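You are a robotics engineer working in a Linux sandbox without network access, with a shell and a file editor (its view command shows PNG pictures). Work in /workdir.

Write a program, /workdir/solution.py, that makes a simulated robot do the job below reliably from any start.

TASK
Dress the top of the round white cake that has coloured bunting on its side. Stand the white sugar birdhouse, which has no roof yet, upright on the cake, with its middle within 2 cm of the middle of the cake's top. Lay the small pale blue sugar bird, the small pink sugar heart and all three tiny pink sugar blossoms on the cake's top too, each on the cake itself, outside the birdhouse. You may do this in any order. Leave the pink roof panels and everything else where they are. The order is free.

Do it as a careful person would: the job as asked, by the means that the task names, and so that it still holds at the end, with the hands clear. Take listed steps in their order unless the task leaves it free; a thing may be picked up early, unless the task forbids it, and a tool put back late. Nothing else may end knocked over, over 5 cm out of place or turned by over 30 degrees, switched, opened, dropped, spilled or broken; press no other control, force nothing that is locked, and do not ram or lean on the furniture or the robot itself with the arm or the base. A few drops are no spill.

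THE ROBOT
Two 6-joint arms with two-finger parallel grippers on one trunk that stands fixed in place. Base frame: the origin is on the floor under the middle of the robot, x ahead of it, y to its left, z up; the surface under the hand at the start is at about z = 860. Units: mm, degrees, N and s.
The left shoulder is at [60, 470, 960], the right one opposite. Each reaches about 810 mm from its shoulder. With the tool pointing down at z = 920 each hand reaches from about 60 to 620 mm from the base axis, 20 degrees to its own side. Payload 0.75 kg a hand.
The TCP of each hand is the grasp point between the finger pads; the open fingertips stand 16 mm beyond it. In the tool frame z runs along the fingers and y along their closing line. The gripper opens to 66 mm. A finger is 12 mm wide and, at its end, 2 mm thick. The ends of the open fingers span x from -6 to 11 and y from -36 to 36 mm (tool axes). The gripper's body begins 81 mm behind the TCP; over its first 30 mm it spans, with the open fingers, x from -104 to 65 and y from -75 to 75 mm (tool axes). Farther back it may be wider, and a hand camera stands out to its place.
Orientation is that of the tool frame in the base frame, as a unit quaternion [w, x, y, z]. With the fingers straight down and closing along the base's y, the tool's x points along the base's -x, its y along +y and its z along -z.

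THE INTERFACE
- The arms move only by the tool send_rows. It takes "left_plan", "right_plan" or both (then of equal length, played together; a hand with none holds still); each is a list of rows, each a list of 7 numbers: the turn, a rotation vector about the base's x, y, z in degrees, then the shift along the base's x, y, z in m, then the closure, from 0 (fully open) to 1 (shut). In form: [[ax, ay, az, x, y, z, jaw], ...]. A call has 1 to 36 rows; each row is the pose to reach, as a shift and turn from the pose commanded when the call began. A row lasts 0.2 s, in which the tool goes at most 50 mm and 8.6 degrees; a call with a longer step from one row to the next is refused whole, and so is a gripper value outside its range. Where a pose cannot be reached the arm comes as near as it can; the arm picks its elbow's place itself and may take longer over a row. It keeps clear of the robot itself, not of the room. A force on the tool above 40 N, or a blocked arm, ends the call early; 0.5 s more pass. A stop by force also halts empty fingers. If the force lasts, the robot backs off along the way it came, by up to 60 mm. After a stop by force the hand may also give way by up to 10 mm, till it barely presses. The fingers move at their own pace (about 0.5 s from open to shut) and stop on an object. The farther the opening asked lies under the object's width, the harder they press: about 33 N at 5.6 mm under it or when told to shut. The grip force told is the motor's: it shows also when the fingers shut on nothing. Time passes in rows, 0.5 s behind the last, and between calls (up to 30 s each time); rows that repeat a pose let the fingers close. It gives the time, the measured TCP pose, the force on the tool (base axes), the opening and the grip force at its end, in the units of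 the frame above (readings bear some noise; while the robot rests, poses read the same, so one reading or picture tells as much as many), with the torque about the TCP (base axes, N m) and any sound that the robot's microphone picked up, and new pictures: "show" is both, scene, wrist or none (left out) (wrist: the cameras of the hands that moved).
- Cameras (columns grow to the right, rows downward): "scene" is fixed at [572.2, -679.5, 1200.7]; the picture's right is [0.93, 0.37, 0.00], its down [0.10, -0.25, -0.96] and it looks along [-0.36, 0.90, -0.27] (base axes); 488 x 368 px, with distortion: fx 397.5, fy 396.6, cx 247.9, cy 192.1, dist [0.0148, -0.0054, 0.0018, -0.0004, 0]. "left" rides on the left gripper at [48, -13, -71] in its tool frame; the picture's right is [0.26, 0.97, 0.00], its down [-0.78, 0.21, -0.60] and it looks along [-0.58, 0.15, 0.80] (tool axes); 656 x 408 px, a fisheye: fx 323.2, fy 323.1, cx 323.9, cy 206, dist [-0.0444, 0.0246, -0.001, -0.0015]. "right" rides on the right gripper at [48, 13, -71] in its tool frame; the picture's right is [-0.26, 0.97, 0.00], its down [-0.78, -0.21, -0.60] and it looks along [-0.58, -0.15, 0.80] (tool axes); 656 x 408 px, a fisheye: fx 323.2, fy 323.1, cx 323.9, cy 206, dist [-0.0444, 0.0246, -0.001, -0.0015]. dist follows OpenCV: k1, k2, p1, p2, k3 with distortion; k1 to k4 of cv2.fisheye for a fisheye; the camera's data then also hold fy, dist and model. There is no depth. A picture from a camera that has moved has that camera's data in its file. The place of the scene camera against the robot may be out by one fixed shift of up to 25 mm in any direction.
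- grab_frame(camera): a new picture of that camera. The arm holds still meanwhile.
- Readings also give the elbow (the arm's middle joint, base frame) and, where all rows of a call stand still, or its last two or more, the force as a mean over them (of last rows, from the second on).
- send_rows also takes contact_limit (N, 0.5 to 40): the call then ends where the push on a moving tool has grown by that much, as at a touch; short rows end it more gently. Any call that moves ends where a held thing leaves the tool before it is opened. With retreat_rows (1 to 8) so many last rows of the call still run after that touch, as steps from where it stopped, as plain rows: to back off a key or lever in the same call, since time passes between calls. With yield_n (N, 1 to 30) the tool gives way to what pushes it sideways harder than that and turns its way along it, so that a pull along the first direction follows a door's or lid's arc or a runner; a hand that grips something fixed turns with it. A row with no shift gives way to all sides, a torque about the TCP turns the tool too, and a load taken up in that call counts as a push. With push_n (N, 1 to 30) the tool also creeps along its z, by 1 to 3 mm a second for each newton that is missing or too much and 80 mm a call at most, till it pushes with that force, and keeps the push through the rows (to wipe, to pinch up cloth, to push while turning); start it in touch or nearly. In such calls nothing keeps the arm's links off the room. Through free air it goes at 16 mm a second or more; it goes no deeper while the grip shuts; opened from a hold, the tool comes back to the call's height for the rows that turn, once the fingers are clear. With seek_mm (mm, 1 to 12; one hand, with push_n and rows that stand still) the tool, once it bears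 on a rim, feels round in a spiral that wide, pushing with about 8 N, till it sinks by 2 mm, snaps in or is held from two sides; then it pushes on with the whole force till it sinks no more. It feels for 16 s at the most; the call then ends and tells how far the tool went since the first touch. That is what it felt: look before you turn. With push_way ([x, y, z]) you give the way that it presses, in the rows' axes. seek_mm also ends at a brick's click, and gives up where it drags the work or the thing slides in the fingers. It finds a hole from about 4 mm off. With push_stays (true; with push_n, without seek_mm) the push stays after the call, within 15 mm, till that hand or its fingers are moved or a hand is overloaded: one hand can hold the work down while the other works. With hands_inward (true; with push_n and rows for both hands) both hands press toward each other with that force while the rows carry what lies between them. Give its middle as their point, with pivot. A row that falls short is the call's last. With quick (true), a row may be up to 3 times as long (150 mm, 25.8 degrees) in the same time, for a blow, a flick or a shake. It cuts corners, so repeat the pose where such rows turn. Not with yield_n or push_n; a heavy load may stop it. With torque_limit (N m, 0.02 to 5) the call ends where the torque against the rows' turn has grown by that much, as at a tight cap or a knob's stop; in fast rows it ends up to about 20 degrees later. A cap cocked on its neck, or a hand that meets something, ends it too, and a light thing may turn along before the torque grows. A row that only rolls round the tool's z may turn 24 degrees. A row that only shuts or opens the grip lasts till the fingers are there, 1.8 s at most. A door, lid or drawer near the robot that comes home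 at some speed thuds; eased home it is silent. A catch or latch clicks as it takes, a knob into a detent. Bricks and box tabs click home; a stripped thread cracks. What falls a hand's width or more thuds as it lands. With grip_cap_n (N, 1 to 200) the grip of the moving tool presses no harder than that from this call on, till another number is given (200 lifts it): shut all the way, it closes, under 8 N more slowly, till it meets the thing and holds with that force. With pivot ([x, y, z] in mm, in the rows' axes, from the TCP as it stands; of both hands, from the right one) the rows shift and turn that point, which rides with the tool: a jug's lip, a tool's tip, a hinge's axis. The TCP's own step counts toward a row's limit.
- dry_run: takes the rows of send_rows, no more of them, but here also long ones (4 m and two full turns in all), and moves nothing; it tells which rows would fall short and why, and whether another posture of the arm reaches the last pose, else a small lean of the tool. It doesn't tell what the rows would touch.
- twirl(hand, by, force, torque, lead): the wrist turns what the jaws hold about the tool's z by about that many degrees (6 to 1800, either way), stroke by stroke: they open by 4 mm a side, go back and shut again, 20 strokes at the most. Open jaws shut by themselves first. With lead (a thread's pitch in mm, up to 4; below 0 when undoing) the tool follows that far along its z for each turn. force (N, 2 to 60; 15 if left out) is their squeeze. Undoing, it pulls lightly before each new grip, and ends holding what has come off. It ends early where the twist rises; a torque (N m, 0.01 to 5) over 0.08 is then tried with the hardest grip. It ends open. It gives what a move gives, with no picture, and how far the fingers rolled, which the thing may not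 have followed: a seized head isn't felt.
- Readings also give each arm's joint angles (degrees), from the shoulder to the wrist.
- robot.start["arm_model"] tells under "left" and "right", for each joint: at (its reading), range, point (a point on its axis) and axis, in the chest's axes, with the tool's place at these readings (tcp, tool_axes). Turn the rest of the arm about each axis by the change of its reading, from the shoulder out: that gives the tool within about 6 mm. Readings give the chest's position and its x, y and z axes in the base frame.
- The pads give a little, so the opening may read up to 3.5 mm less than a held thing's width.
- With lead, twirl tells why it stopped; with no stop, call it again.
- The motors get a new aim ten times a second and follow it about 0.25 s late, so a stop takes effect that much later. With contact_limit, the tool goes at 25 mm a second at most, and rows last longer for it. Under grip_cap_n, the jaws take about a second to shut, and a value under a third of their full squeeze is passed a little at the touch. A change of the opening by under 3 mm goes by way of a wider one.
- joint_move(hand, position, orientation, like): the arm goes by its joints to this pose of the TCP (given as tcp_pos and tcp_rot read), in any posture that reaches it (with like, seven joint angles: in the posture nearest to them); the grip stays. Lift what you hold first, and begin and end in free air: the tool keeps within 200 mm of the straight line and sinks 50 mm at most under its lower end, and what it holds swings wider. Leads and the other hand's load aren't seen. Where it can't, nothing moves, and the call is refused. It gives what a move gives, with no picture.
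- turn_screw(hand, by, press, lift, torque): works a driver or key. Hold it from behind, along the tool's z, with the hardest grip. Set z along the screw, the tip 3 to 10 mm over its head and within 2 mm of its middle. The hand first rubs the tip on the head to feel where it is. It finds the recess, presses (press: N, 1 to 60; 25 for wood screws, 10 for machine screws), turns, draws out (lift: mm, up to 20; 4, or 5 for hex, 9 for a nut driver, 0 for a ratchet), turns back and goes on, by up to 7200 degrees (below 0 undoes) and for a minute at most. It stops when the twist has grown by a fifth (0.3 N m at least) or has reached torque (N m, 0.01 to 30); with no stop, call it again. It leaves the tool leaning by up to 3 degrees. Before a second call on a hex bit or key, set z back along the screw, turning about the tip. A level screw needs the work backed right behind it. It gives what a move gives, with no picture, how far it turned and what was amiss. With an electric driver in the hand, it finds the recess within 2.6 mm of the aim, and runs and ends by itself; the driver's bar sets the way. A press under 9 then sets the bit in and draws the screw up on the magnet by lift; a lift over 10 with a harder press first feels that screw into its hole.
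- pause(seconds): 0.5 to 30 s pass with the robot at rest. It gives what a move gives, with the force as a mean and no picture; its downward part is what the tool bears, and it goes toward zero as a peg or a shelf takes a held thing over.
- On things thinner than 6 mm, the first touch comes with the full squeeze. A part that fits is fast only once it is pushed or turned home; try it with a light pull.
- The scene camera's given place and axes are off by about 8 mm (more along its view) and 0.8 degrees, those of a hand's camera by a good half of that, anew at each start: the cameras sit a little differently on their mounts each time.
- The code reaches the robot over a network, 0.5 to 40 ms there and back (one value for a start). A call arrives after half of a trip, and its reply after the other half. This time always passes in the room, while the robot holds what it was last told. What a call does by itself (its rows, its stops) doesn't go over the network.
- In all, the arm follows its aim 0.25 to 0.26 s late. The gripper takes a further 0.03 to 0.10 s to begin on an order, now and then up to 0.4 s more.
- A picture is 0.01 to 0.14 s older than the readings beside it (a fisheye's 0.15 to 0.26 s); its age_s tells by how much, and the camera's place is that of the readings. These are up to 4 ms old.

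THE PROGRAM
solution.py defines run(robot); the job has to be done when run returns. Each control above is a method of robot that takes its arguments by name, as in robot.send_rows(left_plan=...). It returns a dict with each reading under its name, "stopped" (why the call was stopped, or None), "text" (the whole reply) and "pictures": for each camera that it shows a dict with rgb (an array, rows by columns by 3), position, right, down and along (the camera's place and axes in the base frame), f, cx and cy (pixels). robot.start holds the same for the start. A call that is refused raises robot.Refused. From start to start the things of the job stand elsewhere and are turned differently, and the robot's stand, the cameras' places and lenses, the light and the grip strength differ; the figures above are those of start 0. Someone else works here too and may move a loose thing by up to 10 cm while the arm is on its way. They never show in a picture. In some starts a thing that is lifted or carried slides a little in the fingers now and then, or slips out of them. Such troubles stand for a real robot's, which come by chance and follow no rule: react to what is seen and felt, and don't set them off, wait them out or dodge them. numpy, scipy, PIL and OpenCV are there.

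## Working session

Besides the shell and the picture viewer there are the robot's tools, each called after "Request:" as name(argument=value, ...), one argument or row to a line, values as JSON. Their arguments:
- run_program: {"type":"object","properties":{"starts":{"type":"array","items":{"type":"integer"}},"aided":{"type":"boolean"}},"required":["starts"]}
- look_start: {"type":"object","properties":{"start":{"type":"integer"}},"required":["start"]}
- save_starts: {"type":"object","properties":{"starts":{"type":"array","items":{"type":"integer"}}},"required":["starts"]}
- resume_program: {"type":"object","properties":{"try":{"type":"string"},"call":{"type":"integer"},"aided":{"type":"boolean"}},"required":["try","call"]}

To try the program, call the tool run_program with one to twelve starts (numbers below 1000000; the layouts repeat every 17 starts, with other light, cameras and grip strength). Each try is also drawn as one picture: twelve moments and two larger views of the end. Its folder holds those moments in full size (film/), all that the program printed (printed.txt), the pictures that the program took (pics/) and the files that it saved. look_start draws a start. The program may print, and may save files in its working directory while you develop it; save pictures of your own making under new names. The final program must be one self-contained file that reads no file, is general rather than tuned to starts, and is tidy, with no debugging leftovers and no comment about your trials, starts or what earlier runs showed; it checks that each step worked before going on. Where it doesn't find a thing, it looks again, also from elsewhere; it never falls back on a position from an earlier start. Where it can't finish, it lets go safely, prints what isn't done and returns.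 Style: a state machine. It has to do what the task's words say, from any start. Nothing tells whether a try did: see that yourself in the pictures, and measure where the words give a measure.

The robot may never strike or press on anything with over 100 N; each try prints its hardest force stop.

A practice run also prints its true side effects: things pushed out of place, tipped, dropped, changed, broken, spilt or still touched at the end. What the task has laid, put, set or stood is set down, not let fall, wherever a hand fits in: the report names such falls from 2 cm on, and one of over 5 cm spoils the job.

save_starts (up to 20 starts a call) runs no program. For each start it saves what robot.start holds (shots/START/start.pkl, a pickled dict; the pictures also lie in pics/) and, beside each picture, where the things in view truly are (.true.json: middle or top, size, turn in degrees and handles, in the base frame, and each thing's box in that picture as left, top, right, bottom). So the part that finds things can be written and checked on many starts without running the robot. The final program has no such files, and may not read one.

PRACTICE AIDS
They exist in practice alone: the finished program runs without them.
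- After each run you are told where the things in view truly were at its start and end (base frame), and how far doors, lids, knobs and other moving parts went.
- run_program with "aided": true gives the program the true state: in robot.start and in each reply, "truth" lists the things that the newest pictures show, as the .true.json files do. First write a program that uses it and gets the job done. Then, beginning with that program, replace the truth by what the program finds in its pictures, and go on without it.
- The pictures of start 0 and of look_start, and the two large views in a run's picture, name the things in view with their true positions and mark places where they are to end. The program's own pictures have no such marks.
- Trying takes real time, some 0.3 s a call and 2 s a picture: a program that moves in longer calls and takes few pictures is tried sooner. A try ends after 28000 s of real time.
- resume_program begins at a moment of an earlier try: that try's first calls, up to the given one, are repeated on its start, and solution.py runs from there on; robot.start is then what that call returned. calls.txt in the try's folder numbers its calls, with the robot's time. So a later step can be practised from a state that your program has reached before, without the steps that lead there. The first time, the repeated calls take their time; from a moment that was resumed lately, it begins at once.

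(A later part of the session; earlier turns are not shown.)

```bash
cd /workdir; cat src/c_things.py
```

```text
# ------------------------------------------------------------------ finding the things

WORK_ORIGIN = np.array([195.0, -480.0])         # where on the table the things are looked for
WORK_SIZE = np.array([465.0, 960.0])
CAKE_RADIUS, CAKE_HEIGHT = 76.0, 100.0
CAKE_TOP = TABLE + CAKE_HEIGHT
CAKE_SHAPE = np.array([[*(radius * heading(angle)), z] for angle in range(0, 360, 8)
                       for radius, z in ((77, 2), (76, 93), (73.5, 98), (68, CAKE_HEIGHT))])
HOUSE_SIZE = np.array([67.0, 45.0, 91.0])       # from eave to eave, from gable to gable, height
HOUSE_FOOT = np.array([48.0, 45.0])
HOUSE_SHAPE = np.array([[x, y, z] for y in (-22.5, 22.5)
                        for x, z in ((-24, 0), (24, 0), (33.5, 60), (0, 91), (-33.5, 60))])
# The edges of the birdhouse that show between the fingers: their ends, the way across them, and
# whether the picture is sure to get darker that way.
HOUSE_EDGES = ([((-31, y, 59), (0, y, 91), (0, way, 0), True)
                for y, way in ((-22.5, -1), (-19.5, 1), (19.5, -1), (22.5, 1))]
               + [((34, 21 * y, 61), (0, 21 * y, 91), (0.5, 0.7 * y, 0.5), False) for y in (-1, 1)]
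               + [((x, -19, z), (x, 19, z), (1, 0, 0.5 * (not sure)), sure)
                  for x, z, sure in ((-28.5, 59, True), (31.5, 59, False), (21, 0, False), (-23, 0, False))])
HOUSE_WALLS = ([(x, y, z) for y in (-21, 21) for x, z in
                ((-24, 58), (-12, 70), (0, 82), (12, 70), (24, 58), (0, 62), (-12, 50), (12, 50))]
               + [(x, y, 55) for x in (-29, 29) for y in (-15, -9, -3, 3, 9, 15)])
SHAPES = {"cake": CAKE_SHAPE, "birdhouse": HOUSE_SHAPE}
PIECE_HEIGHT = 3.0


@dataclass
class Kind:
    count: int
    tint: tuple         # log(red / green) and log(blue / green), against white
    tolerance: float
    size: tuple         # its least and greatest width as it lies flat
    yaws: range         # of the hand against its own, at which the fingers don't squeeze it out
    hub: float          # how far ahead of its middle they then bear on it
    span: float         # the least that they read on it
    grip: float         # N


KINDS = {"bird": Kind(1, (-0.09, 0.08), 0.07, (18.7, 30.2), range(0, 360, 180), 0.0, 15.0, 6.0),
         "heart": Kind(1, (0.48, 0.32), 0.18, (12.5, 16.0), range(45, 360, 90), 1.9, 11.0, 5.0),
         "blossom": Kind(3, (0.24, 0.12), 0.12, (9.9, 10.8), range(0, 360, 36), 0.0, 7.5, 4.0)}


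class Solid:
    """A white convex thing of known shape, placed by the middle of its foot."""

    def __init__(self, name, place, yaw=0.0):
        self.name, self.place, self.yaw = name, np.array(place, float), yaw
        self.pitch = 0.0                        # only in the hand is it ever aslant
        self.sighted, self.support = 0, 0.0     # outline points in sight; the share borne out
        self.seen = 0.0                         # when a picture last showed it

    def corners(self):
        return SHAPES[self.name] @ (about_z(self.yaw) @ about_y(self.pitch)).T + self.place

    def outline(self, view):
        """Points along the outline that a view has of it, and the outward direction at each."""
        rays = self.corners() - view.place
        ahead = rays.mean(0) / norm(rays.mean(0))
        across = np.linalg.svd(ahead[None])[2][1:]
        flat = rays @ across.T / np.maximum(rays @ ahead, 1)[:, None]
        loop = rays[cv2.convexHull(flat.astype(np.float32), returnPoints=False)[:, 0]]
        ends = np.roll(loop, -1, 0)
        normals = np.cross(loop, ends)
        normals *= (-np.sign(normals @ ahead) / norm(normals))[:, None]
        marks = np.r_[0, np.cumsum(norm(ends - loop))]
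        way = np.interp(np.arange(1, marks[-1], 3), marks, np.arange(len(marks)))
        edge, share = way.astype(int), way[:, None] % 1
        return view.place + loop[edge] + share * (ends - loop)[edge], normals[edge]

    def cover(self, view, margin):
        """A mask of the pixels that it takes up in a view, with a margin in mm."""
        points, outward = self.outline(view)
        outward, first = np.unique(outward, axis=0, return_index=True)
        limits = margin / norm(points[first] - view.place)
        inside = np.ones(view.free.shape, bool)
        for normal, limit in zip((outward @ view.axes).astype(np.float32), limits):
            inside &= view.rays @ normal < limit
        return inside.astype(np.float32)

    def edges(self, view, usable, reach):
        """For each outline point in sight: how far outside it white ends, and how clearly."""
        points, outward = self.outline(view)
        steps = np.linspace(-reach - 2, reach + 2, int(4 * reach) + 9)
        probes = points[:, None] + steps[:, None] * outward[:, None]
        seen = (view.sample(usable, probes).min(1) > 0.99) & (norm(points - view.place) < 520)
        if self.name == "birdhouse":        # without a roof it has no ridge
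            seen &= points[:, 2] < self.place[2] + HOUSE_SIZE[2] - 1
        pale = view.sample(view.pale, probes)
        drops = sum(pale[:, i:i - 8 or None] * np.sign(4 - i) for i in range(9)) / 4
        return points[seen], outward[seen], steps[4:-4][drops.argmax(1)][seen], drops.max(1)[seen]

    def fitted(self, views, others):
        """A copy, shifted and turned onto its outline in the views."""
        fit = Solid(self.name, self.place, self.yaw)
        usable = [unhidden(view, others) for view in views]
        for reach in (14, 8, 4, 3):
            points, outward, misses, drops = map(np.concatenate, zip(
                *(fit.edges(view, mask, reach) for view, mask in zip(views, usable))))
            rows = np.c_[outward[:, :2], np.radians(np.cross(points - fit.place, outward)[:, 2])]
            change = np.zeros(3)
            for _ in range(4):
                left = misses - rows @ change
                weighted = rows.T * np.clip(drops / 0.15, 0, 1) ** 2 / (1 + (3 * left / reach) ** 2)
                change = np.linalg.solve(weighted @ rows + 0.5 * np.eye(3), weighted @ misses)
            fit.place, fit.yaw = fit.place + np.r_[change[:2], 0], fit.yaw + change[2]
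        good = (drops > 0.07) & (abs(misses - rows @ change) < 1.8)
        fit.sighted, fit.support = len(good), good.sum() / (len(good) + 12)
        fit.seen = views[-1].clock
        return fit

    def missing_from(self, view, others, white):
        """Whether a view shows the coloured table where this should be."""
        inside = self.cover(view, -4) * unhidden(view, others) > 0.5
        coloured = abs(tints(view.rgb[inside]) - white).sum(-1) > 0.33
        return inside.sum() > 400 and np.mean(np.maximum(*view.surfaces())[inside] * coloured) > 0.6


def tints(rgb):
    """log(red / green) and log(blue / green) of pixels."""
    return np.log((rgb[..., ::2] + 10.0) / (rgb[..., 1:2] + 10.0))


def unhidden(view, solids):
    """The pixels of a view that show neither the fingers nor any of the solids."""
    return np.min([view.free] + [1 - solid.cover(view, 2) for solid in solids if solid], 0)


def find_solids(name, views, others, yaws):
    """Fits of a solid to the white spots on the table that are about its size, the best first."""
    step, (width, _, height) = 4.0, np.ptp(SHAPES[name], axis=0)
    white, seen = 0, 0
    for view in views:
        usable = unhidden(view, others)
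        both = cv2.merge([np.clip((view.pale - 0.6) / 0.15, 0, 1) * usable, usable])
        for z in TABLE + height * np.array([0.15, 0.45, 0.75]):
            layer = view.sample(both, table_grid(step, z, WORK_ORIGIN, WORK_SIZE))
            white, seen = white + layer[..., 0], seen + layer[..., 1]
    filled = (white / (seen + 0.5)) ** 2
    response = blur(filled, width / 6 / step) - blur(filled, width / 1.5 / step)
    fits = []
    for _ in range(4):
        row, col = map(int, np.unravel_index(response.argmax(), response.shape))
        cv2.circle(response, (col, row), int(width / 2 / step), -1, -1)
        place = np.r_[WORK_ORIGIN + step * np.array([row, col]), TABLE]
        fits += [Solid(name, place, yaw).fitted(views, others) for yaw in yaws]
    return sorted(fits, key=lambda fit: -fit.support)


def find_held_house(view, pinch, house):
    """The birdhouse's foot and pitch between the fingers, by a random search along its edges."""
    starts, ends, ways, sure = (np.repeat(part, 10, 0) for part in zip(*HOUSE_EDGES))
    edges = starts + np.tile(np.linspace(0.06, 0.94, 10), len(HOUSE_EDGES))[:, None] * (ends - starts)
    pivot, level_axes = 60 * UP, about_z(house.yaw)
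    probes = np.float32(np.vstack([edges - 1.6 * ways, edges + 1.6 * ways, HOUSE_WALLS]) - pivot)
    image = cv2.merge([np.log(blur(np.float32(view.rgb.min(-1)), 1.5) + 20), view.pale])
    expected = np.r_[(house.place - pinch) @ level_axes + about_y(house.pitch) @ pivot, 0, house.pitch, 0]

    def scores(poses):      # each pose: the pivot's shift from the pinch point, and a turn about it
        axes, pivots = level_axes @ turn(poses[:, 3:]), pinch + poses[:, :3] @ level_axes.T
        points = probes @ np.float32(axes).transpose(0, 2, 1) + np.float32(pivots)[:, None]
        light, dark, walls = np.split(view.sample(image, points), [len(sure), 2 * len(sure)], 1)
        steps = (light - dark)[..., 0] * (np.minimum(light, dark)[..., 0] > 2)
        return (np.clip(np.where(sure, steps, abs(steps)) / 0.2, -0.5, 1).mean(1)
                - 2 * ((walls[..., 0] > 2) & (walls[..., 1] < 0.55)).mean(1)
                - poses ** 2 @ [0, 0.004, 0, 0.002, 0, 0.002]
                + 0.2 * np.exp(-(poses - expected) ** 2 @ [0.02, 0, 0.02, 0, 0.03, 0]))

    random = np.random.default_rng(0)
    poses = np.vstack([random.uniform([-35, 0, -30, 0, -50, 0], [35, 0, 48, 0, 50, 0], (25000, 6)),
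                       random.normal(expected, 1.5, (100, 6))])
    for spread in (2.5, 2, 1.5, 1, 0.7, 0):
        best = poses[np.argsort(-scores(poses))[:100]]
        poses = np.vstack([best, np.repeat(best, 30, 0)
                           + spread * random.normal(0, [1, 0.4, 1, 1, 2, 1], (3000, 6))])
    pose = best[:30].mean(0) if scores(best[:1])[0] > 0.5 else expected
    DBG("   held", pose - expected, scores(best[:1]))
    return pinch + level_axes @ (pose[:3] - turn(pose[3:]) @ pivot), pose[4]


def bare_spots(views):
    """Places on the table around which the pictures show nothing but wood."""
    grid = table_grid(10, TABLE, WORK_ORIGIN, WORK_SIZE)
    wood = np.max([view.sample(view.surfaces()[0] * view.free, grid) for view in views], 0)
    return grid[::3, ::3][cv2.erode(wood, disc(6), borderValue=0)[::3, ::3] > 0.5]


def has_bunting(cake, views):
    angles, heights = np.meshgrid(np.radians(np.arange(0, 360, 2)), np.arange(50, 85, 2))
    radial = np.stack([np.cos(angles), np.sin(angles), 0 * angles], -1)
    band = cake.place + 0.98 * CAKE_RADIUS * radial + heights[..., None] * UP
    shares = [0.0]
    for view in views:
        rays = view.place - band
        facing = ((rays * radial).sum(-1) > 0.4 * norm(rays)) & (view.sample(view.free, band) > 0.99)
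        if facing.sum() > 200:
            shares.append(np.mean(view.sample(view.pale, band)[facing] < 0.6))
    return 0.05 < max(shares) < 0.7


@dataclass(eq=False)
class Piece:
    """A small decoration, placed by the middle of its underside."""
    name: str
    place: np.ndarray
    outline: np.ndarray     # seen from above, around its place
    flat: bool              # whether it has the size of one that lies flat
    coarseness: float       # mm to a pixel in the picture that gave its place
    seen: float             # when a picture last showed it
    yaw: float = 0.0        # the bearing of the bird's length, the heart's tip or a blossom's petal
    fell: bool = False      # whether it may have fallen to where it lies

    def hull(self):
        return self.place[:2] + self.outline


def yaw_of(name, points):
    """A decoration's yaw, from the moments of its points about their middle."""
    length, corner, petal = (np.angle(((points @ [1, 1j]) ** n).sum(), deg=True) / n for n in (2, 3, 5))
    tip = max((corner, corner + 120, corner + 240), key=lambda way: abs(wrap(way - length, 180)))
    return {"bird": length, "heart": tip, "blossom": petal}[name]


class Surface:
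    """The table or the cake's top as one view shows it, laid flat: what stands out on it."""

    STEP = 0.7

    def __init__(self, view, usable, cake, level):
        self.view, self.cake, self.level = view, cake, level
        region = (WORK_ORIGIN, WORK_SIZE) if level == TABLE else (cake.place[:2] - 80, (160, 160))
        self.grid = grid = table_grid(self.STEP, level + PIECE_HEIGHT, *region)
        self.seen = seen = (view.sample(usable, grid) > 0.99) & (view.footprint(grid) < 2.4)
        seen[[0, -1]] = seen[:, [0, -1]] = False
        self.rgb = view.sample(blur(view.rgb.astype(np.float32), 0.6), grid)
        red, green, blue = cv2.split(self.rgb + 10)
        red, blue = red / green, blue / green
        if level == TABLE:      # wood lacks blue and the mat lacks red; the decorations have both
            self.ground = view.sample(np.maximum(*view.surfaces()), grid) > 0
            signal = blue * np.clip((red - 0.3) / 0.45, 0, 1) * np.clip(green / 60, 0, 1)
            usual = np.median(np.r_[signal[seen & self.ground & (red > 1.1)], 0.7])
            signal = np.where(seen, np.clip(signal, usual - 0.05, 2), usual)
            self.strength = (signal - cv2.medianBlur(np.uint8(signal * 127), 71) / 127) / 0.1
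        else:
            red, blue = (ratio - np.median(np.r_[ratio[seen], 1]) for ratio in (red, blue))
            self.strength = np.hypot(red, blue) * seen / 0.045
            self.ground = self.strength < 1

    def bare_at(self, place):
        """Whether the view shows clearly that nothing lies at a place."""
        row, col = np.int32((place - self.grid[0, 0])[:2] / self.STEP)
        box = np.s_[max(row - 7, 0):row + 8, max(col - 7, 0):col + 8]
        return (self.view.footprint(place) < 1.4 and self.seen[box].sum() == 15 * 15
                and np.mean(self.strength[box] > 0.8) < 0.1)

    def blobs(self):
        """Each spot with ground around it: its points, its tint and the hidden share of its rim."""
        count, labels, boxes, _ = cv2.connectedComponentsWithStats(np.uint8(self.strength > 1))
        wall = CAKE_RADIUS + 5 if self.level == TABLE else 0
        for label in range(1, count):
            col, row, width, height, cells = boxes[label]
            if not 20 < cells * self.STEP ** 2 < 1400:
                continue
            box = np.s_[max(row - 9, 0):row + height + 9, max(col - 9, 0):col + width + 9]
            spot, seen, grid = labels[box] == label, self.seen[box], self.grid[box][..., :2]
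            strength = spot * self.strength[box] / np.percentile(self.strength[box][spot], 80)
            blob, core = strength > 0.5, strength > 0.65
            if wall and norm(np.ptp(grid[core], axis=0)) < 0.82 * norm(np.ptp(grid[blob], axis=0)):
                blob = core     # the rest is a glare on the wood
            near, far = (cv2.dilate(np.uint8(blob), disc(radius)) > 0 for radius in (2, 9))
            hidden, around = ~seen & (norm(grid - self.cake.place[:2]) > wall), far & seen & ~spot
            if self.ground[box][around].sum() > 0.6 * around.sum():
                yield (grid[blob], np.median(tints(self.rgb[box][strength > 0.85]), 0),
                       hidden[near & ~blob].mean())

    def pieces(self, white):
        """The decorations: known by size and rough tint if they lie flat, else by their very tint."""
        ways = np.array([heading(angle) for angle in range(0, 180, 10)])
        for points, tint, hidden in self.blobs():
            place = np.r_[points.mean(0), self.level]
            outline = cv2.convexHull(points)[:, 0] - place[:2]
            widths, coarseness = np.ptp(outline @ ways.T, axis=0), self.view.footprint(place)
            size, fits = np.array([widths.min(), widths.max()]), []
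            for name, kind in KINDS.items():
                flat = (abs(size - kind.size) < 0.1 * size + max(0.4, 2 * coarseness - 1.6)).all()
                off_tint = norm(tint - white - kind.tint) / kind.tolerance
                if (flat and off_tint < 1.4 and hidden < 0.15
                        or off_tint < 1 and 0.5 < size[1] / kind.size[1] < 2.1 and not hidden):
                    fits.append((not flat, off_tint, name))
            DBG2(self, place, size, coarseness, tint - white, fits)
            if fits:
                tilted, _, name = min(fits)
                yield Piece(name, place, outline, not tilted, coarseness, self.view.clock,
                            yaw_of(name, points - place[:2]))


def on_cake(thing):
    return thing is not None and thing.place[2] == CAKE_TOP


class Scene:
    """Where the cake, the birdhouse and the decorations are, as the newest pictures tell."""

    def __init__(self, cake, views):
        self.cake, self.pieces = cake, []
        self.load = None            # the thing in the hand
        self.fallen = set()         # the names of things that left the hand high over the cake's top
        self.clock = views[-1].clock
        self.bare_spots = bare_spots(views)
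        self.white = {hand: self.white_of([v for v in views if v.hand == hand]) for hand in SIDE}
        self.house = self.find_house(views, 0.5)
        for view in views:
            self.notice_house(view)
            self.notice_pieces(view)

    def white_of(self, views):
        """The tint that a camera gives to the cake's white top."""
        top = table_grid(4, CAKE_TOP, self.cake.place[:2] - 45, (90, 90))
        rgb = np.vstack([v.sample(v.rgb, top)[v.sample(v.free, top) > 0.99] for v in views])
        return np.median(tints(rgb), 0) if len(rgb) else np.zeros(2)

    def find_house(self, views, support):
        fits = find_solids("birdhouse", views, [self.cake], (0, 45, 90, 135))
        return next((fit for fit in fits if fit.support > support and fit.sighted > 75), None)

    def find_house_on_cake(self, view):
        top = self.cake.place + CAKE_HEIGHT * UP
        places = [top] + [top + np.r_[30 * heading(angle), 0] for angle in range(0, 360, 45)]
        fit = max((Solid("birdhouse", place, yaw).fitted([view], [self.cake])
                   for place in places for yaw in (0, 45, 90, 135)), key=lambda fit: fit.support)
        return fit if fit.support > 0.72 and norm(fit.place - top) < 60 else None

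    def offset(self, thing):
        return thing.place[:2] - self.cake.place[:2]

    def forget(self, thing):
        self.pieces = [piece for piece in self.pieces if piece is not thing]

    def lift(self, thing):
        self.forget(thing)
        self.fallen.discard(thing.name)
        self.load = thing

    def release(self, place, outline):
        """Note where the load was set down; it counts once a picture has shown it there."""
        self.load.place, self.load.seen = place, -1.0
        if isinstance(self.load, Piece):
            self.pieces.append(Piece(self.load.name, place, outline, True, np.inf, -1.0))
        else:
            self.load.pitch = 0.0
        self.load = None

    def lose(self, height):
        """Note that the load has left the fingers at some height."""
        if self.load is self.house:
            self.house = None
        if self.load and height > CAKE_TOP + 20:
            self.fallen.add(self.load.name)
        self.load = None

    def notice(self, view):
        self.clock = view.clock
        self.notice_cake(view)
        if self.load is None or self.load is not self.house:
            self.notice_house(view)
        self.notice_pieces(view)

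    def notice_cake(self, view):
        fit = self.cake.fitted([view], [self.house])
        if fit.support < 0.45 and self.cake.missing_from(view, [self.house], self.white[view.hand]):
            fit = find_solids("cake", [view], [self.house], (0,))[0]
        if fit.support > 0.5 and fit.sighted > 70:
            for thing in filter(on_cake, self.pieces + [self.house]):
                thing.place = thing.place + (fit.place - self.cake.place)
            self.cake = fit

    def notice_house(self, view):
        if self.house:
            fit = self.house.fitted([view], [self.cake])
            DBG('   house fit', fit.place - self.cake.place, round(fit.yaw), fit.sighted, round(fit.support, 2))
            if fit.support > 0.66 and (fit.sighted > 42 or on_cake(fit)):
                self.house = fit
            elif self.house.missing_from(view, [self.cake], self.white[view.hand]):
                self.house = None
        self.house = self.house or self.find_house([view], 0.72) or self.find_house_on_cake(view)

    def notice_pieces(self, view):
        rim = self.cake.place + [[*(71 * heading(angle)), CAKE_HEIGHT] for angle in range(0, 360, 6)]
        top = cv2.fillPoly(np.zeros_like(view.free), [np.int32(np.round(view.pixels(rim)))], 1)
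        in_front = [self.house] if self.house and self.house.place[2] > TABLE + 50 else []
        for level, usable in ((TABLE, unhidden(view, [self.cake, self.house])),
                              (CAKE_TOP, top * unhidden(view, in_front))):
            surface = Surface(view, usable, self.cake, level)
            known = [piece for piece in self.pieces if piece.place[2] == level]
            for new in surface.pieces(self.white[view.hand]):
                old = min(known, key=lambda piece: norm(piece.place - new.place), default=None)
                if old and norm(old.place - new.place) < (12 if old.name == new.name else 5):
                    known.remove(old)
                    self.update(old, new, view)
                else:
                    new.fell = new.name in self.fallen
                    self.pieces.append(new)
            for piece in known:
                if surface.bare_at(piece.place):
                    self.forget(piece)
        for name, kind in KINDS.items():
            alike = [piece for piece in self.pieces if piece.name == name]
            alike.sort(key=lambda piece: (on_cake(piece) or piece.flat, piece.seen))
            for piece in alike[:-kind.count]:
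                self.forget(piece)

    def update(self, old, new, view):
        """Take over a better sighting. Seen aslant, a decoration on its edge may look flat."""
        old.seen = new.seen
        unmoved = norm(new.place - old.place) < 3
        good_enough = 1.2 if new.flat else min(0.9, old.coarseness + 0.1) if unmoved else 0.9
        if new.coarseness < max(good_enough, old.coarseness):
            away = view.place - new.place
            steep = norm(away[:2]) < 0.5 * away[2]
            new.flat = new.flat and (old.flat or steep or old.coarseness > 0.9)
            if unmoved and new.flat and old.flat:
                new.coarseness = min(new.coarseness, old.coarseness)
            new.fell = old.fell
            self.pieces[self.pieces.index(old)] = new
```

```bash
cd /workdir; cat src/d_planner.py src/e_arm.py
```

```text
# ------------------------------------------------------------------ planning

LEANS = (0, 8, 15, 21, 26, 31, 38)
# Height, opening and cost of the grips on the birdhouse: below its hole, or else above it.
HOUSE_GRIPS = ((22.0, 64.0, 0), (22.0, 57.0, 3), (56.0, 62.0, 10), (72.0, 56.0, 15))
TILTS = (0, 5, -5, 10, -10, 15, -15)     # at which the birdhouse still settles on its foot
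SWINGS = (0, 6, -6, 12, -12, 18, -18)    # off the best yaws for taking a decoration
FINGER_ROOM = 7.0           # between each open finger and a decoration
OVERREACH = 1.4             # how far beyond its hub they pinch it
RING = (45.0, 49.0)         # the decorations' distances from the middle of the cake
HEADROOM = 17.0             # under the fingertips while they travel
HOUSE_HANG = 82.0           # how far the birdhouse may slide below them and still be held
HOUSE_NEAR = 110.0          # within this distance it may keep the hand from a decoration
NUDGE = 28.0                # how far a decoration is pushed when it can't be taken as it lies


def box_points(low, high):
    points = np.array(list(itertools.product(
        *(np.linspace(a, b, int((b - a) / 11) + 2) for a, b in zip(low, high)))))
    return points[((points == low) | (points == high)).any(1)]


GRIPPER_BODY = np.vstack([box_points((-32, -75, -111), (32, 75, -81)),          # rail
                          box_points((-104, -22, -150), (-55, 22, -100)),       # bracket
                          box_points((42, -25, -90), (67, 25, -66)),            # hand camera
                          box_points((-33, -33, -235), (33, 33, -122))])        # wrist


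def gripper_points(opening):
    """Points all over the gripper, in tool axes."""
    shares, points = np.linspace(0, 1, 4, endpoint=False)[:, None, None], [GRIPPER_BODY]
    for side in (-1, 1):
        sections = finger_sections(opening, side)[:, [0, 1, 3, 2]]
        rings = np.concatenate([sections + s * (np.roll(sections, 1, 1) - sections) for s in shares], 1)
        points += [np.vstack(a + shares * (b - a)) for a, b in zip(rings, rings[1:])]
    return np.vstack(points)


def distance_to_house(points, place, yaw, size=HOUSE_SIZE[:2]):
    """From points to a birdhouse seen from above, or to its foot alone; below 0 inside."""
    beyond = abs((points[..., :2] - place[:2]) @ about_z(yaw)[:2, :2]) - size / 2
    return norm(np.maximum(beyond, 0)) + np.minimum(beyond.max(-1), 0)


def strain(hand, stance):
    """How awkward a stance is for the arm; infinite where it can't take it with ease."""
    q = stance_joints(hand, stance)
    return (max(0, 58 - q[2]) / 10) ** 2 + (q[5] / 130) ** 2 if comfortable(q) else np.inf


def stance_at(hand, point, yaw, lean):
    """A stance, its yaw counted so that turning to it never winds up the wrist."""
    swing = bearing(point - shoulder(hand))
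    return np.r_[point, swing + wrap(yaw - swing), lean]


def raised(hand, stance, z):
    """A stance at another height, drawn towards the shoulder as far as the arm's reach demands."""
    stance = np.r_[stance[:2], z, stance[3:]]
    for _ in range(70):
        q = stance_joints(hand, stance)
        if q[2] > 40 and q[4] < 118:
            break
        stance[:2] -= 3 * heading(bearing(stance[:2] - shoulder(hand)[:2]))
    return stance


def withdrawn(hand, stance, z):
    """A higher stance nearer to the shoulder, reached without a sideways move of the fingers."""
    way = heading(stance[3])
    outward = way * (way @ heading(bearing(stance[:2] - shoulder(hand)[:2])))
    return np.r_[stance[:2] - 0.6 * (z - stance[2]) * outward, z, stance[3:]]


def cheapest(options, further_cost):
    """Of pairs of a cost and an option, the pair that costs least once a further cost is added."""
    least, best = np.inf, None
    for cost, option in sorted(options, key=lambda pair: pair[0]):
        if cost >= least:
            break
        cost += further_cost(option)
        if cost < least:
            least, best = cost, option
    return least, best


@dataclass
class Grasp:
    hand: str
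    stance: np.ndarray
    opening: float
    width: float
    outline: np.ndarray     # of the thing seen from above, around the pinch point at yaw 0
    height: float           # of the pinch point over the thing's underside

    def __post_init__(self):
        self.upright = self.stance[4]       # the lean at which the thing is upright
        self.foot = pinch_point(self.upright) - self.height * tool_axes(0, self.upright)[2]

    def holding_at(self, spot, yaw, tilt=0):
        """The stance that holds the thing with its foot, which is kept in tool axes, at a spot."""
        lean = self.upright + tilt
        return stance_at(self.hand, spot - tool_axes(yaw, lean) @ (self.foot - pinch_point(lean)),
                         yaw, lean)

    @property
    def depth(self):
        """How far the thing reaches up between the fingers."""
        return HOUSE_SIZE[2] - self.height if self.height else 0.0

    @property
    def hang(self):
        """How far below the pinch point the thing may come."""
        return HOUSE_HANG if self.height else 0.0


@dataclass
class Nudge:
    hand: str
    stance: np.ndarray
    stroke: np.ndarray      # added to the stance
    opening = depth = 0.0


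class Planner:
    """Finds stances for taking and laying things that the arms reach without touching anything."""

    def __init__(self, scene):
        self.scene = scene

    def clearance(self, stance, points, ignore):
        """The least gap from the gripper's points to the things; high parts need a wider one."""
        scene, house, spare = self.scene, self.scene.house, 0.05 * (TIP_Z - points[:, 2])
        tcp, axes = stance_pose(stance)
        points = tcp + points @ axes.T
        gaps = [np.full(len(points), 60.0)]

        def gap(level_gap, top):
            return np.hypot(np.maximum(level_gap, 0), np.maximum(points[:, 2] - top, 0)) - spare

        cake_top = CAKE_TOP if house else CAKE_TOP + HOUSE_SIZE[2]      # it may stand there unseen
        if stance[2] < cake_top - 5:
            gaps.append(gap(norm(points[:, :2] - scene.cake.place[:2]) - CAKE_RADIUS, cake_top))
        if house and house is not ignore:
            gaps.append(gap(distance_to_house(points, house.place, house.yaw),
                            house.place[2] + HOUSE_SIZE[2]))
        for piece in scene.pieces:
            if piece is not ignore and norm(piece.place - stance[:3]) < 70:
                gaps.append(gap(norm(points[:, :2] - piece.place[:2]) - norm(piece.outline).max(),
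                                piece.place[2] + 5))
        return np.min(gaps)

    def is_clear(self, start, end, points, ignore, gap):
        return all(self.clearance(start + share * (end - start), points, ignore) > gap
                   for share in np.linspace(0, 1, int(norm(end - start) / 10) + 2))

    def awkwardness(self, hand, stance, points, ignore):
        cost = strain(hand, stance)
        gap = self.clearance(stance, points, ignore) if np.isfinite(cost) else 0
        return cost + (max(0, 14 - gap) / 4) ** 2 if gap > 2 else np.inf

    def grasp(self, thing, hands=SIDE):
        """The best way to take a thing so that it can also be laid on the cake, or None."""
        best = {}
        for yaw, point, misfit, opening, width, outline in self.grips(thing):
            points = gripper_points(opening)
            for hand, lean in itertools.product(hands, LEANS[:-1] if thing.name == "blossom" else LEANS):
                stance = stance_at(hand, point, yaw, lean)
                cost = (misfit + (lean / 20) ** 2 + (max(0, lean - 15) / 6) ** 2 * isinstance(thing, Piece)
                        + self.awkwardness(hand, stance, points, thing))
                if cost < best.get((hand, lean), [np.inf])[0]:
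                    best[hand, lean] = cost, Grasp(hand, stance, opening, width, outline,
                                                   point[2] - thing.place[2])

        def onward(grasp):
            top = raised(grasp.hand, grasp.stance, CAKE_TOP + HEADROOM + grasp.hang)
            if not self.is_clear(grasp.stance, top, gripper_points(grasp.opening), thing, 2):
                return np.inf
            return max(0, self.placing(thing, grasp)[0] - 1.5)

        return cheapest(best.values(), onward)[1]

    @staticmethod
    def grips(thing):
        """Ways to close on a thing: across the gables, or about as a decoration's shape demands."""
        if isinstance(thing, Solid):
            for yaw, (height, opening, cost) in itertools.product((0, 180), HOUSE_GRIPS):
                yield (thing.yaw + yaw, thing.place + height * UP, cost, opening, HOUSE_SIZE[1],
                       HOUSE_SHAPE[:, :2])
        elif thing.flat:
            kind = KINDS[thing.name]
            for aside, swing in itertools.product(kind.yaws, SWINGS):
                yaw = thing.yaw + aside + swing
                outline = thing.outline @ about_z(yaw)[:2, :2]
                width = np.ptp(outline[:, 1])
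                pinch = np.array([OVERREACH + kind.hub * heading(aside)[0],
                                  outline[:, 1].min() + width / 2, 0])
                yield (yaw, thing.place + about_z(yaw) @ pinch, 36 * abs(swing) / kind.yaws.step,
                       width + 2 * FINGER_ROOM, width, outline - pinch[:2])

    def room_around(self, piece, spot):
        """How far a spot, on the level of a decoration, is from edges and from the other things."""
        scene, level = self.scene, piece.place[2]
        out = norm(spot - scene.cake.place[:2])
        gaps = [CAKE_RADIUS - 10 - out] if on_cake(piece) else [
            out - CAKE_RADIUS, *(spot - WORK_ORIGIN - 10), *(WORK_ORIGIN + WORK_SIZE - 60 - spot)]
        if scene.house.place[2] == level:
            gaps.append(distance_to_house(spot, scene.house.place, scene.house.yaw))
        return min(gaps + [2 * (norm(spot - other.hull()).min() - 8) for other in scene.pieces
                           if other is not piece and other.place[2] == level])

    def nudge(self, piece, hands=SIDE):
        """A stroke of the shut fingers that tips a decoration flat and into the open, or None."""
        options, push = [], NUDGE / 3 if on_cake(piece) else NUDGE
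        for way in range(0, 360, 10):
            along = piece.outline @ heading(way)
            room = self.room_around(piece, piece.place[:2] + push * heading(way))
            if room < 10:
                continue
            stroke = np.r_[(push + FINGER_ROOM) * heading(way), 0, 0, 0]
            cost = max(0, 45 - room) / 2 + (0 if piece.flat else 2 * np.ptp(along))
            behind = piece.place[:2] + (along.min() - FINGER_ROOM - 2) * heading(way)
            for hand, lean, yaw, aside in itertools.product(hands, LEANS, (way - 90, way + 90), (0, 3, 6)):
                point = np.r_[behind - aside * heading(yaw), piece.place[2]]
                options.append((cost + 2 * aside + (lean / 20) ** 2,
                                Nudge(hand, stance_at(hand, point, yaw, lean), stroke)))
        points = gripper_points(0)
        return cheapest(options, lambda nudge: max(
            self.awkwardness(nudge.hand, nudge.stance + share * nudge.stroke, points, piece)
            for share in (0, 0.3, 0.6, 1)))[1]

    def house_pose(self):
        """Where the birdhouse stands on the cake, or is meant to."""
        house, middle = self.scene.house, self.scene.cake.place + CAKE_HEIGHT * UP
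        if on_cake(house) and house is not self.scene.load:
            return house.place, house.yaw
        hand = "left" if house and house.place[1] > middle[1] else "right"
        return middle, bearing(middle - shoulder(hand))

    def in_place(self, thing):
        """Whether a thing was set down on the cake and is where it should be."""
        offset = self.scene.offset(thing)
        if isinstance(thing, Solid):
            return on_cake(thing) and thing.name not in self.scene.fallen and norm(offset) < 13
        return (on_cake(thing) and thing.flat and not thing.fell
                and norm(offset + thing.outline).max() < 71
                and distance_to_house(thing.hull(), *self.house_pose(), HOUSE_FOOT).min() > 1)

    def placing(self, thing, grasp):
        """The cost of letting go of a thing on the cake; the spot and the stance for it, or None."""
        middle, house_pose = self.scene.cake.place + CAKE_HEIGHT * UP, self.house_pose()
        others = [piece.hull() for piece in filter(on_cake, self.scene.pieces) if piece is not thing]
        options = []
        if isinstance(thing, Solid):
            for yaw in range(0, 360, 5):
                room = min([distance_to_house(hull, middle, yaw, HOUSE_FOOT).min() for hull in others],
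                           default=30)
                tilts = TILTS if thing is self.scene.load else TILTS[:1]
                options += [((max(0, 14 - room) / 3) ** 2, middle, yaw, tilt)
                            for tilt in tilts if room > 3]
        else:
            for radius, angle, yaw in itertools.product(RING, range(0, 360, 12), range(0, 360, 20)):
                spot = middle + np.r_[radius * heading(angle), 0]
                hull = spot[:2] + grasp.outline @ about_z(yaw)[:2, :2].T
                room = min([distance_to_house(hull, *house_pose).min(),
                            CAKE_RADIUS - norm(hull - middle[:2]).max()]
                           + [norm(hull[:, None] - other).min() - 4 for other in others])
                if room > 5:
                    options.append(((max(0, 15 - room) / 3) ** 2, spot, yaw, 0))
        return self.letting_go(thing, grasp, options)

    def putting_back(self, thing, grasp, near):
        """A bare spot on the table for the birdhouse, else where a thing was taken; and the stance."""
        options = []
        if isinstance(thing, Solid):
            spots = [spot for spot in self.scene.bare_spots if all(
                norm(spot - piece.place) > HOUSE_NEAR + 15 for piece in self.scene.pieces)
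                and norm(spot - self.scene.cake.place) > CAKE_RADIUS + 100]
            options = [(norm((spot - near)[:2]) / 30, spot, grasp.stance[3] + swing, tilt)
                       for spot in spots for swing in range(-60, 61, 30) for tilt in TILTS]
        origin = grasp.stance[:3] - grasp.height * UP
        return self.letting_go(thing, grasp, options)[1] or (origin, grasp.stance)

    def letting_go(self, thing, grasp, options):
        """The best of some options, each a cost, a spot, a yaw and a tilt of the thing."""
        hand, points = grasp.hand, gripper_points(grasp.opening - 4)

        def effort(spot, stance):
            clear = (withdrawn(hand, stance, spot[2] + HOUSE_SIZE[2] + HEADROOM)
                     if isinstance(thing, Solid) else stance + np.r_[HEADROOM * UP, 0, 0])
            return (strain(hand, clear) + abs(stance[3] - grasp.stance[3]) / 300
                    + self.awkwardness(hand, stance, points, thing))

        return cheapest([(cost + (tilt / 4) ** 2, (spot, grasp.holding_at(spot, yaw, tilt)))
                         for cost, spot, yaw, tilt in options], lambda option: effort(*option))

    def route(self, hand, start, goal, opening, hang):
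        """Stances that lead up, over everything and down; a load may hang below the fingertips."""
        points = gripper_points(opening)
        for level in (CAKE_TOP + HEADROOM + hang, CAKE_TOP + HOUSE_SIZE[2] + HEADROOM):
            a, b = (raised(hand, stance, max(stance[2], level)) for stance in (start, goal))
            if self.is_clear(a, b, points, self.scene.load, 6):
                break
        return [a, b] if goal[2] >= level else [a, b, goal]
# ------------------------------------------------------------------ moving an arm

class Interrupted(Exception):
    """A step didn't go as planned; the job lets go, looks again and plans anew."""


def pressing(force):
    """The options of send_rows that keep the hand bearing down with a force."""
    return {"push_n": force, "push_way": [0, 0, -1]}


class Arm:
    """Moves one hand's pinch point through stances, making up for its soft joints."""

    FRICTION = np.array([0.2, 0.95, 0.38, 0.12, 0.18, 0.18])    # how far each joint trails
    SAG = np.array([0.0, 1.15, 0.3, 0.0, 0.1, 0.0])

    def __init__(self, robot, hand):
        self.robot, self.hand, self.reply = robot, hand, robot.start
        self.offsets = np.zeros(6)
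        self.aimed_opening = FULL_OPENING
        self.stance = self.aim = None       # where the hand is wanted; the joints last commanded
        self.lead, self.trim = np.zeros(6), np.zeros(6)

    @property
    def opening(self):
        return self.reply[self.hand + "_width"]

    def pose(self):
        """Where the TCP truly is, and the tool's axes."""
        return forward(self.hand, read_joints(self.hand, self.reply) + self.offsets)

    def measured(self):
        """The stance that the hand truly has."""
        tcp, axes = self.pose()
        yaw = self.stance[3] + wrap(bearing(axes[:, 1]) - 90 - self.stance[3])
        lean = np.degrees(np.arctan2(axes[:2, 2] @ heading(yaw), -axes[2, 2]))
        return np.r_[tcp + axes @ pinch_point(self.stance[4]), yaw, lean]

    def joints_at(self, stance):
        return stance_joints(self.hand, stance) - self.offsets

    def aim_for(self, joints):
        return joints + self.lead - self.SAG + self.trim

    def jump(self, stance):
        """Go through free air to a stance, which also tells anew what the robot aims at."""
        self.stance = np.array(stance, float)
        self.lead, self.trim = np.zeros(6), np.zeros(6)
        self.aim = self.joints_at(self.stance) - self.SAG
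        tcp, axes = forward(self.hand, self.aim)
        x, y, z, w = Rotation.from_matrix(axes).as_quat().tolist()
        self.reply = self.robot.joint_move(hand=self.hand, position=tcp.tolist(),
                                           orientation=[w, x, y, z])

    def send(self, aims, show=False, **options):
        for first in range(0, len(aims), 36):
            part = aims[first:first + 36]
            tcp, axes = forward(self.hand, self.aim)
            closure = float(np.clip(1 - self.aimed_opening / FULL_OPENING, 0, 1))
            rows = [[*turn_vector(a @ axes.T).tolist(), *((p - tcp) / 1000).tolist(), closure]
                    for p, a in (forward(self.hand, aim) for aim in part)]
            shown = "wrist" if show and first + 36 >= len(aims) else "none"
            self.reply = self.robot.send_rows(**{self.hand + "_plan": rows}, show=shown, **options)
            self.aim = part[-1]
            if self.reply["stopped"] or "out of reach" in self.reply["text"]:
                self.take_measured_stance()
                raise Interrupted(self.reply["stopped"] or "a pose was out of reach")

    def take_measured_stance(self):
        self.stance = np.r_[self.measured()[:4], self.stance[4]]
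        self.aim = read_joints(self.hand, self.reply)
        self.lead, self.trim = np.zeros(6), self.aim - self.joints_at(self.stance) + self.SAG

    def go(self, *stances, speed=24.0, show=False, **options):
        """Pass through stances, at speed mm a row at most, gently at the start and end of each leg."""
        aims, before = [], self.joints_at(self.stance)
        for goal in stances:
            leg = np.array(goal, float) - self.stance
            rows = max(1, int(np.ceil(1.3 * max(norm(leg[:3]) / speed, norm(leg[3:]) / 5.5))))
            for share in np.linspace(0, 1, rows + 1)[1:]:
                share = 0.5 * share + 0.5 * share * share * (3 - 2 * share)
                joints = self.joints_at(self.stance + share * leg)
                self.lead = np.clip(self.lead + 3 * (joints - before), -self.FRICTION, self.FRICTION)
                aims.append(self.aim_for(joints))
                before = joints
            self.stance = self.stance + leg
        self.send(aims + aims[-1:] * (2 if show else 0), show, **options)

    def correct(self):
        """Learn from how far the joints have stayed off the wanted stance."""
        miss = self.joints_at(self.stance) - read_joints(self.hand, self.reply)
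        self.trim = np.clip(self.trim + 0.6 * miss, -2.5, 2.5)

    def lower(self, goal, heights):
        """Sink towards a stance, correcting the aim at each of some heights over it."""
        for height in heights:
            self.go(goal + [0, 0, height, 0, 0], speed=8)
            self.correct()
            DBG("   lower", height, self.measured()[:3] - self.stance[:3], self.reply[self.hand + "_wrist_force"][2])

    def touch(self, surface, force):
        """Creep down until the hand bears on something, at or over the height surface."""
        height, pauses = self.measured()[2], 0
        for _ in range(12):
            rows = int(np.clip((height - surface) / force + 2, 2, 30)) if pauses == 0 else 4
            self.send([self.aim] * rows, **pressing(force))
            sunk, height = height - self.measured()[2], self.measured()[2]
            self.stance[2] -= sunk
            self.aim = self.aim_for(self.joints_at(self.stance))
            DBG("   touch", rows, round(height - surface, 1), self.measured()[:3] - self.stance[:3], self.reply[self.hand + "_wrist_force"][2], self.reply["clock"])
            pauses = pauses + 1 if sunk < 0.4 else 0
            if height < surface - 7:
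                break
            if pauses > (0 if height < surface + 2 else 2):     # friction may hold it up for a while
                return
        raise Interrupted("no surface was felt")

    def grip(self, opening):
        self.aimed_opening = opening
        self.send([self.aim] * 3)

    def close(self, force, width, **options):
        """Shut the fingers gently on something of a width; harder if they stick on the way."""
        self.aimed_opening = 0.0
        for rows in (6, 2, 2, 3, 3, 3, 3):
            before = self.opening
            self.send([self.aim] * rows, grip_cap_n=force, **options)
            DBG("   close", self.opening, self.reply[self.hand + "_grasp_force"], self.measured()[:3] - self.stance[:3], self.reply[self.hand + "_wrist_force"][2], self.reply["clock"])
            if before - self.opening < 0.4:
                if self.opening < width + 1.5:
                    break
                force += 1

    def climb(self, by, **options):
        """Move straight up or down from where the robot last aimed, whatever that was."""
        closure = float(np.clip(1 - self.aimed_opening / FULL_OPENING, 0, 1))
        rows = [[0, 0, 0, 0, 0, float(z), closure] for z in np.linspace(0, by / 1000, 30)]
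        self.reply = self.robot.send_rows(**{self.hand + "_plan": rows}, show="none", **options)

    def put_down(self, opening):
        """Sink until the load meets something, and open the fingers."""
        for _ in range(6):
            if self.measured()[2] < TABLE + 2:
                break
            self.climb(TABLE - 3 - self.measured()[2], contact_limit=12)
            if self.reply["stopped"]:
                break
        self.aimed_opening = opening
        self.climb(0)
```

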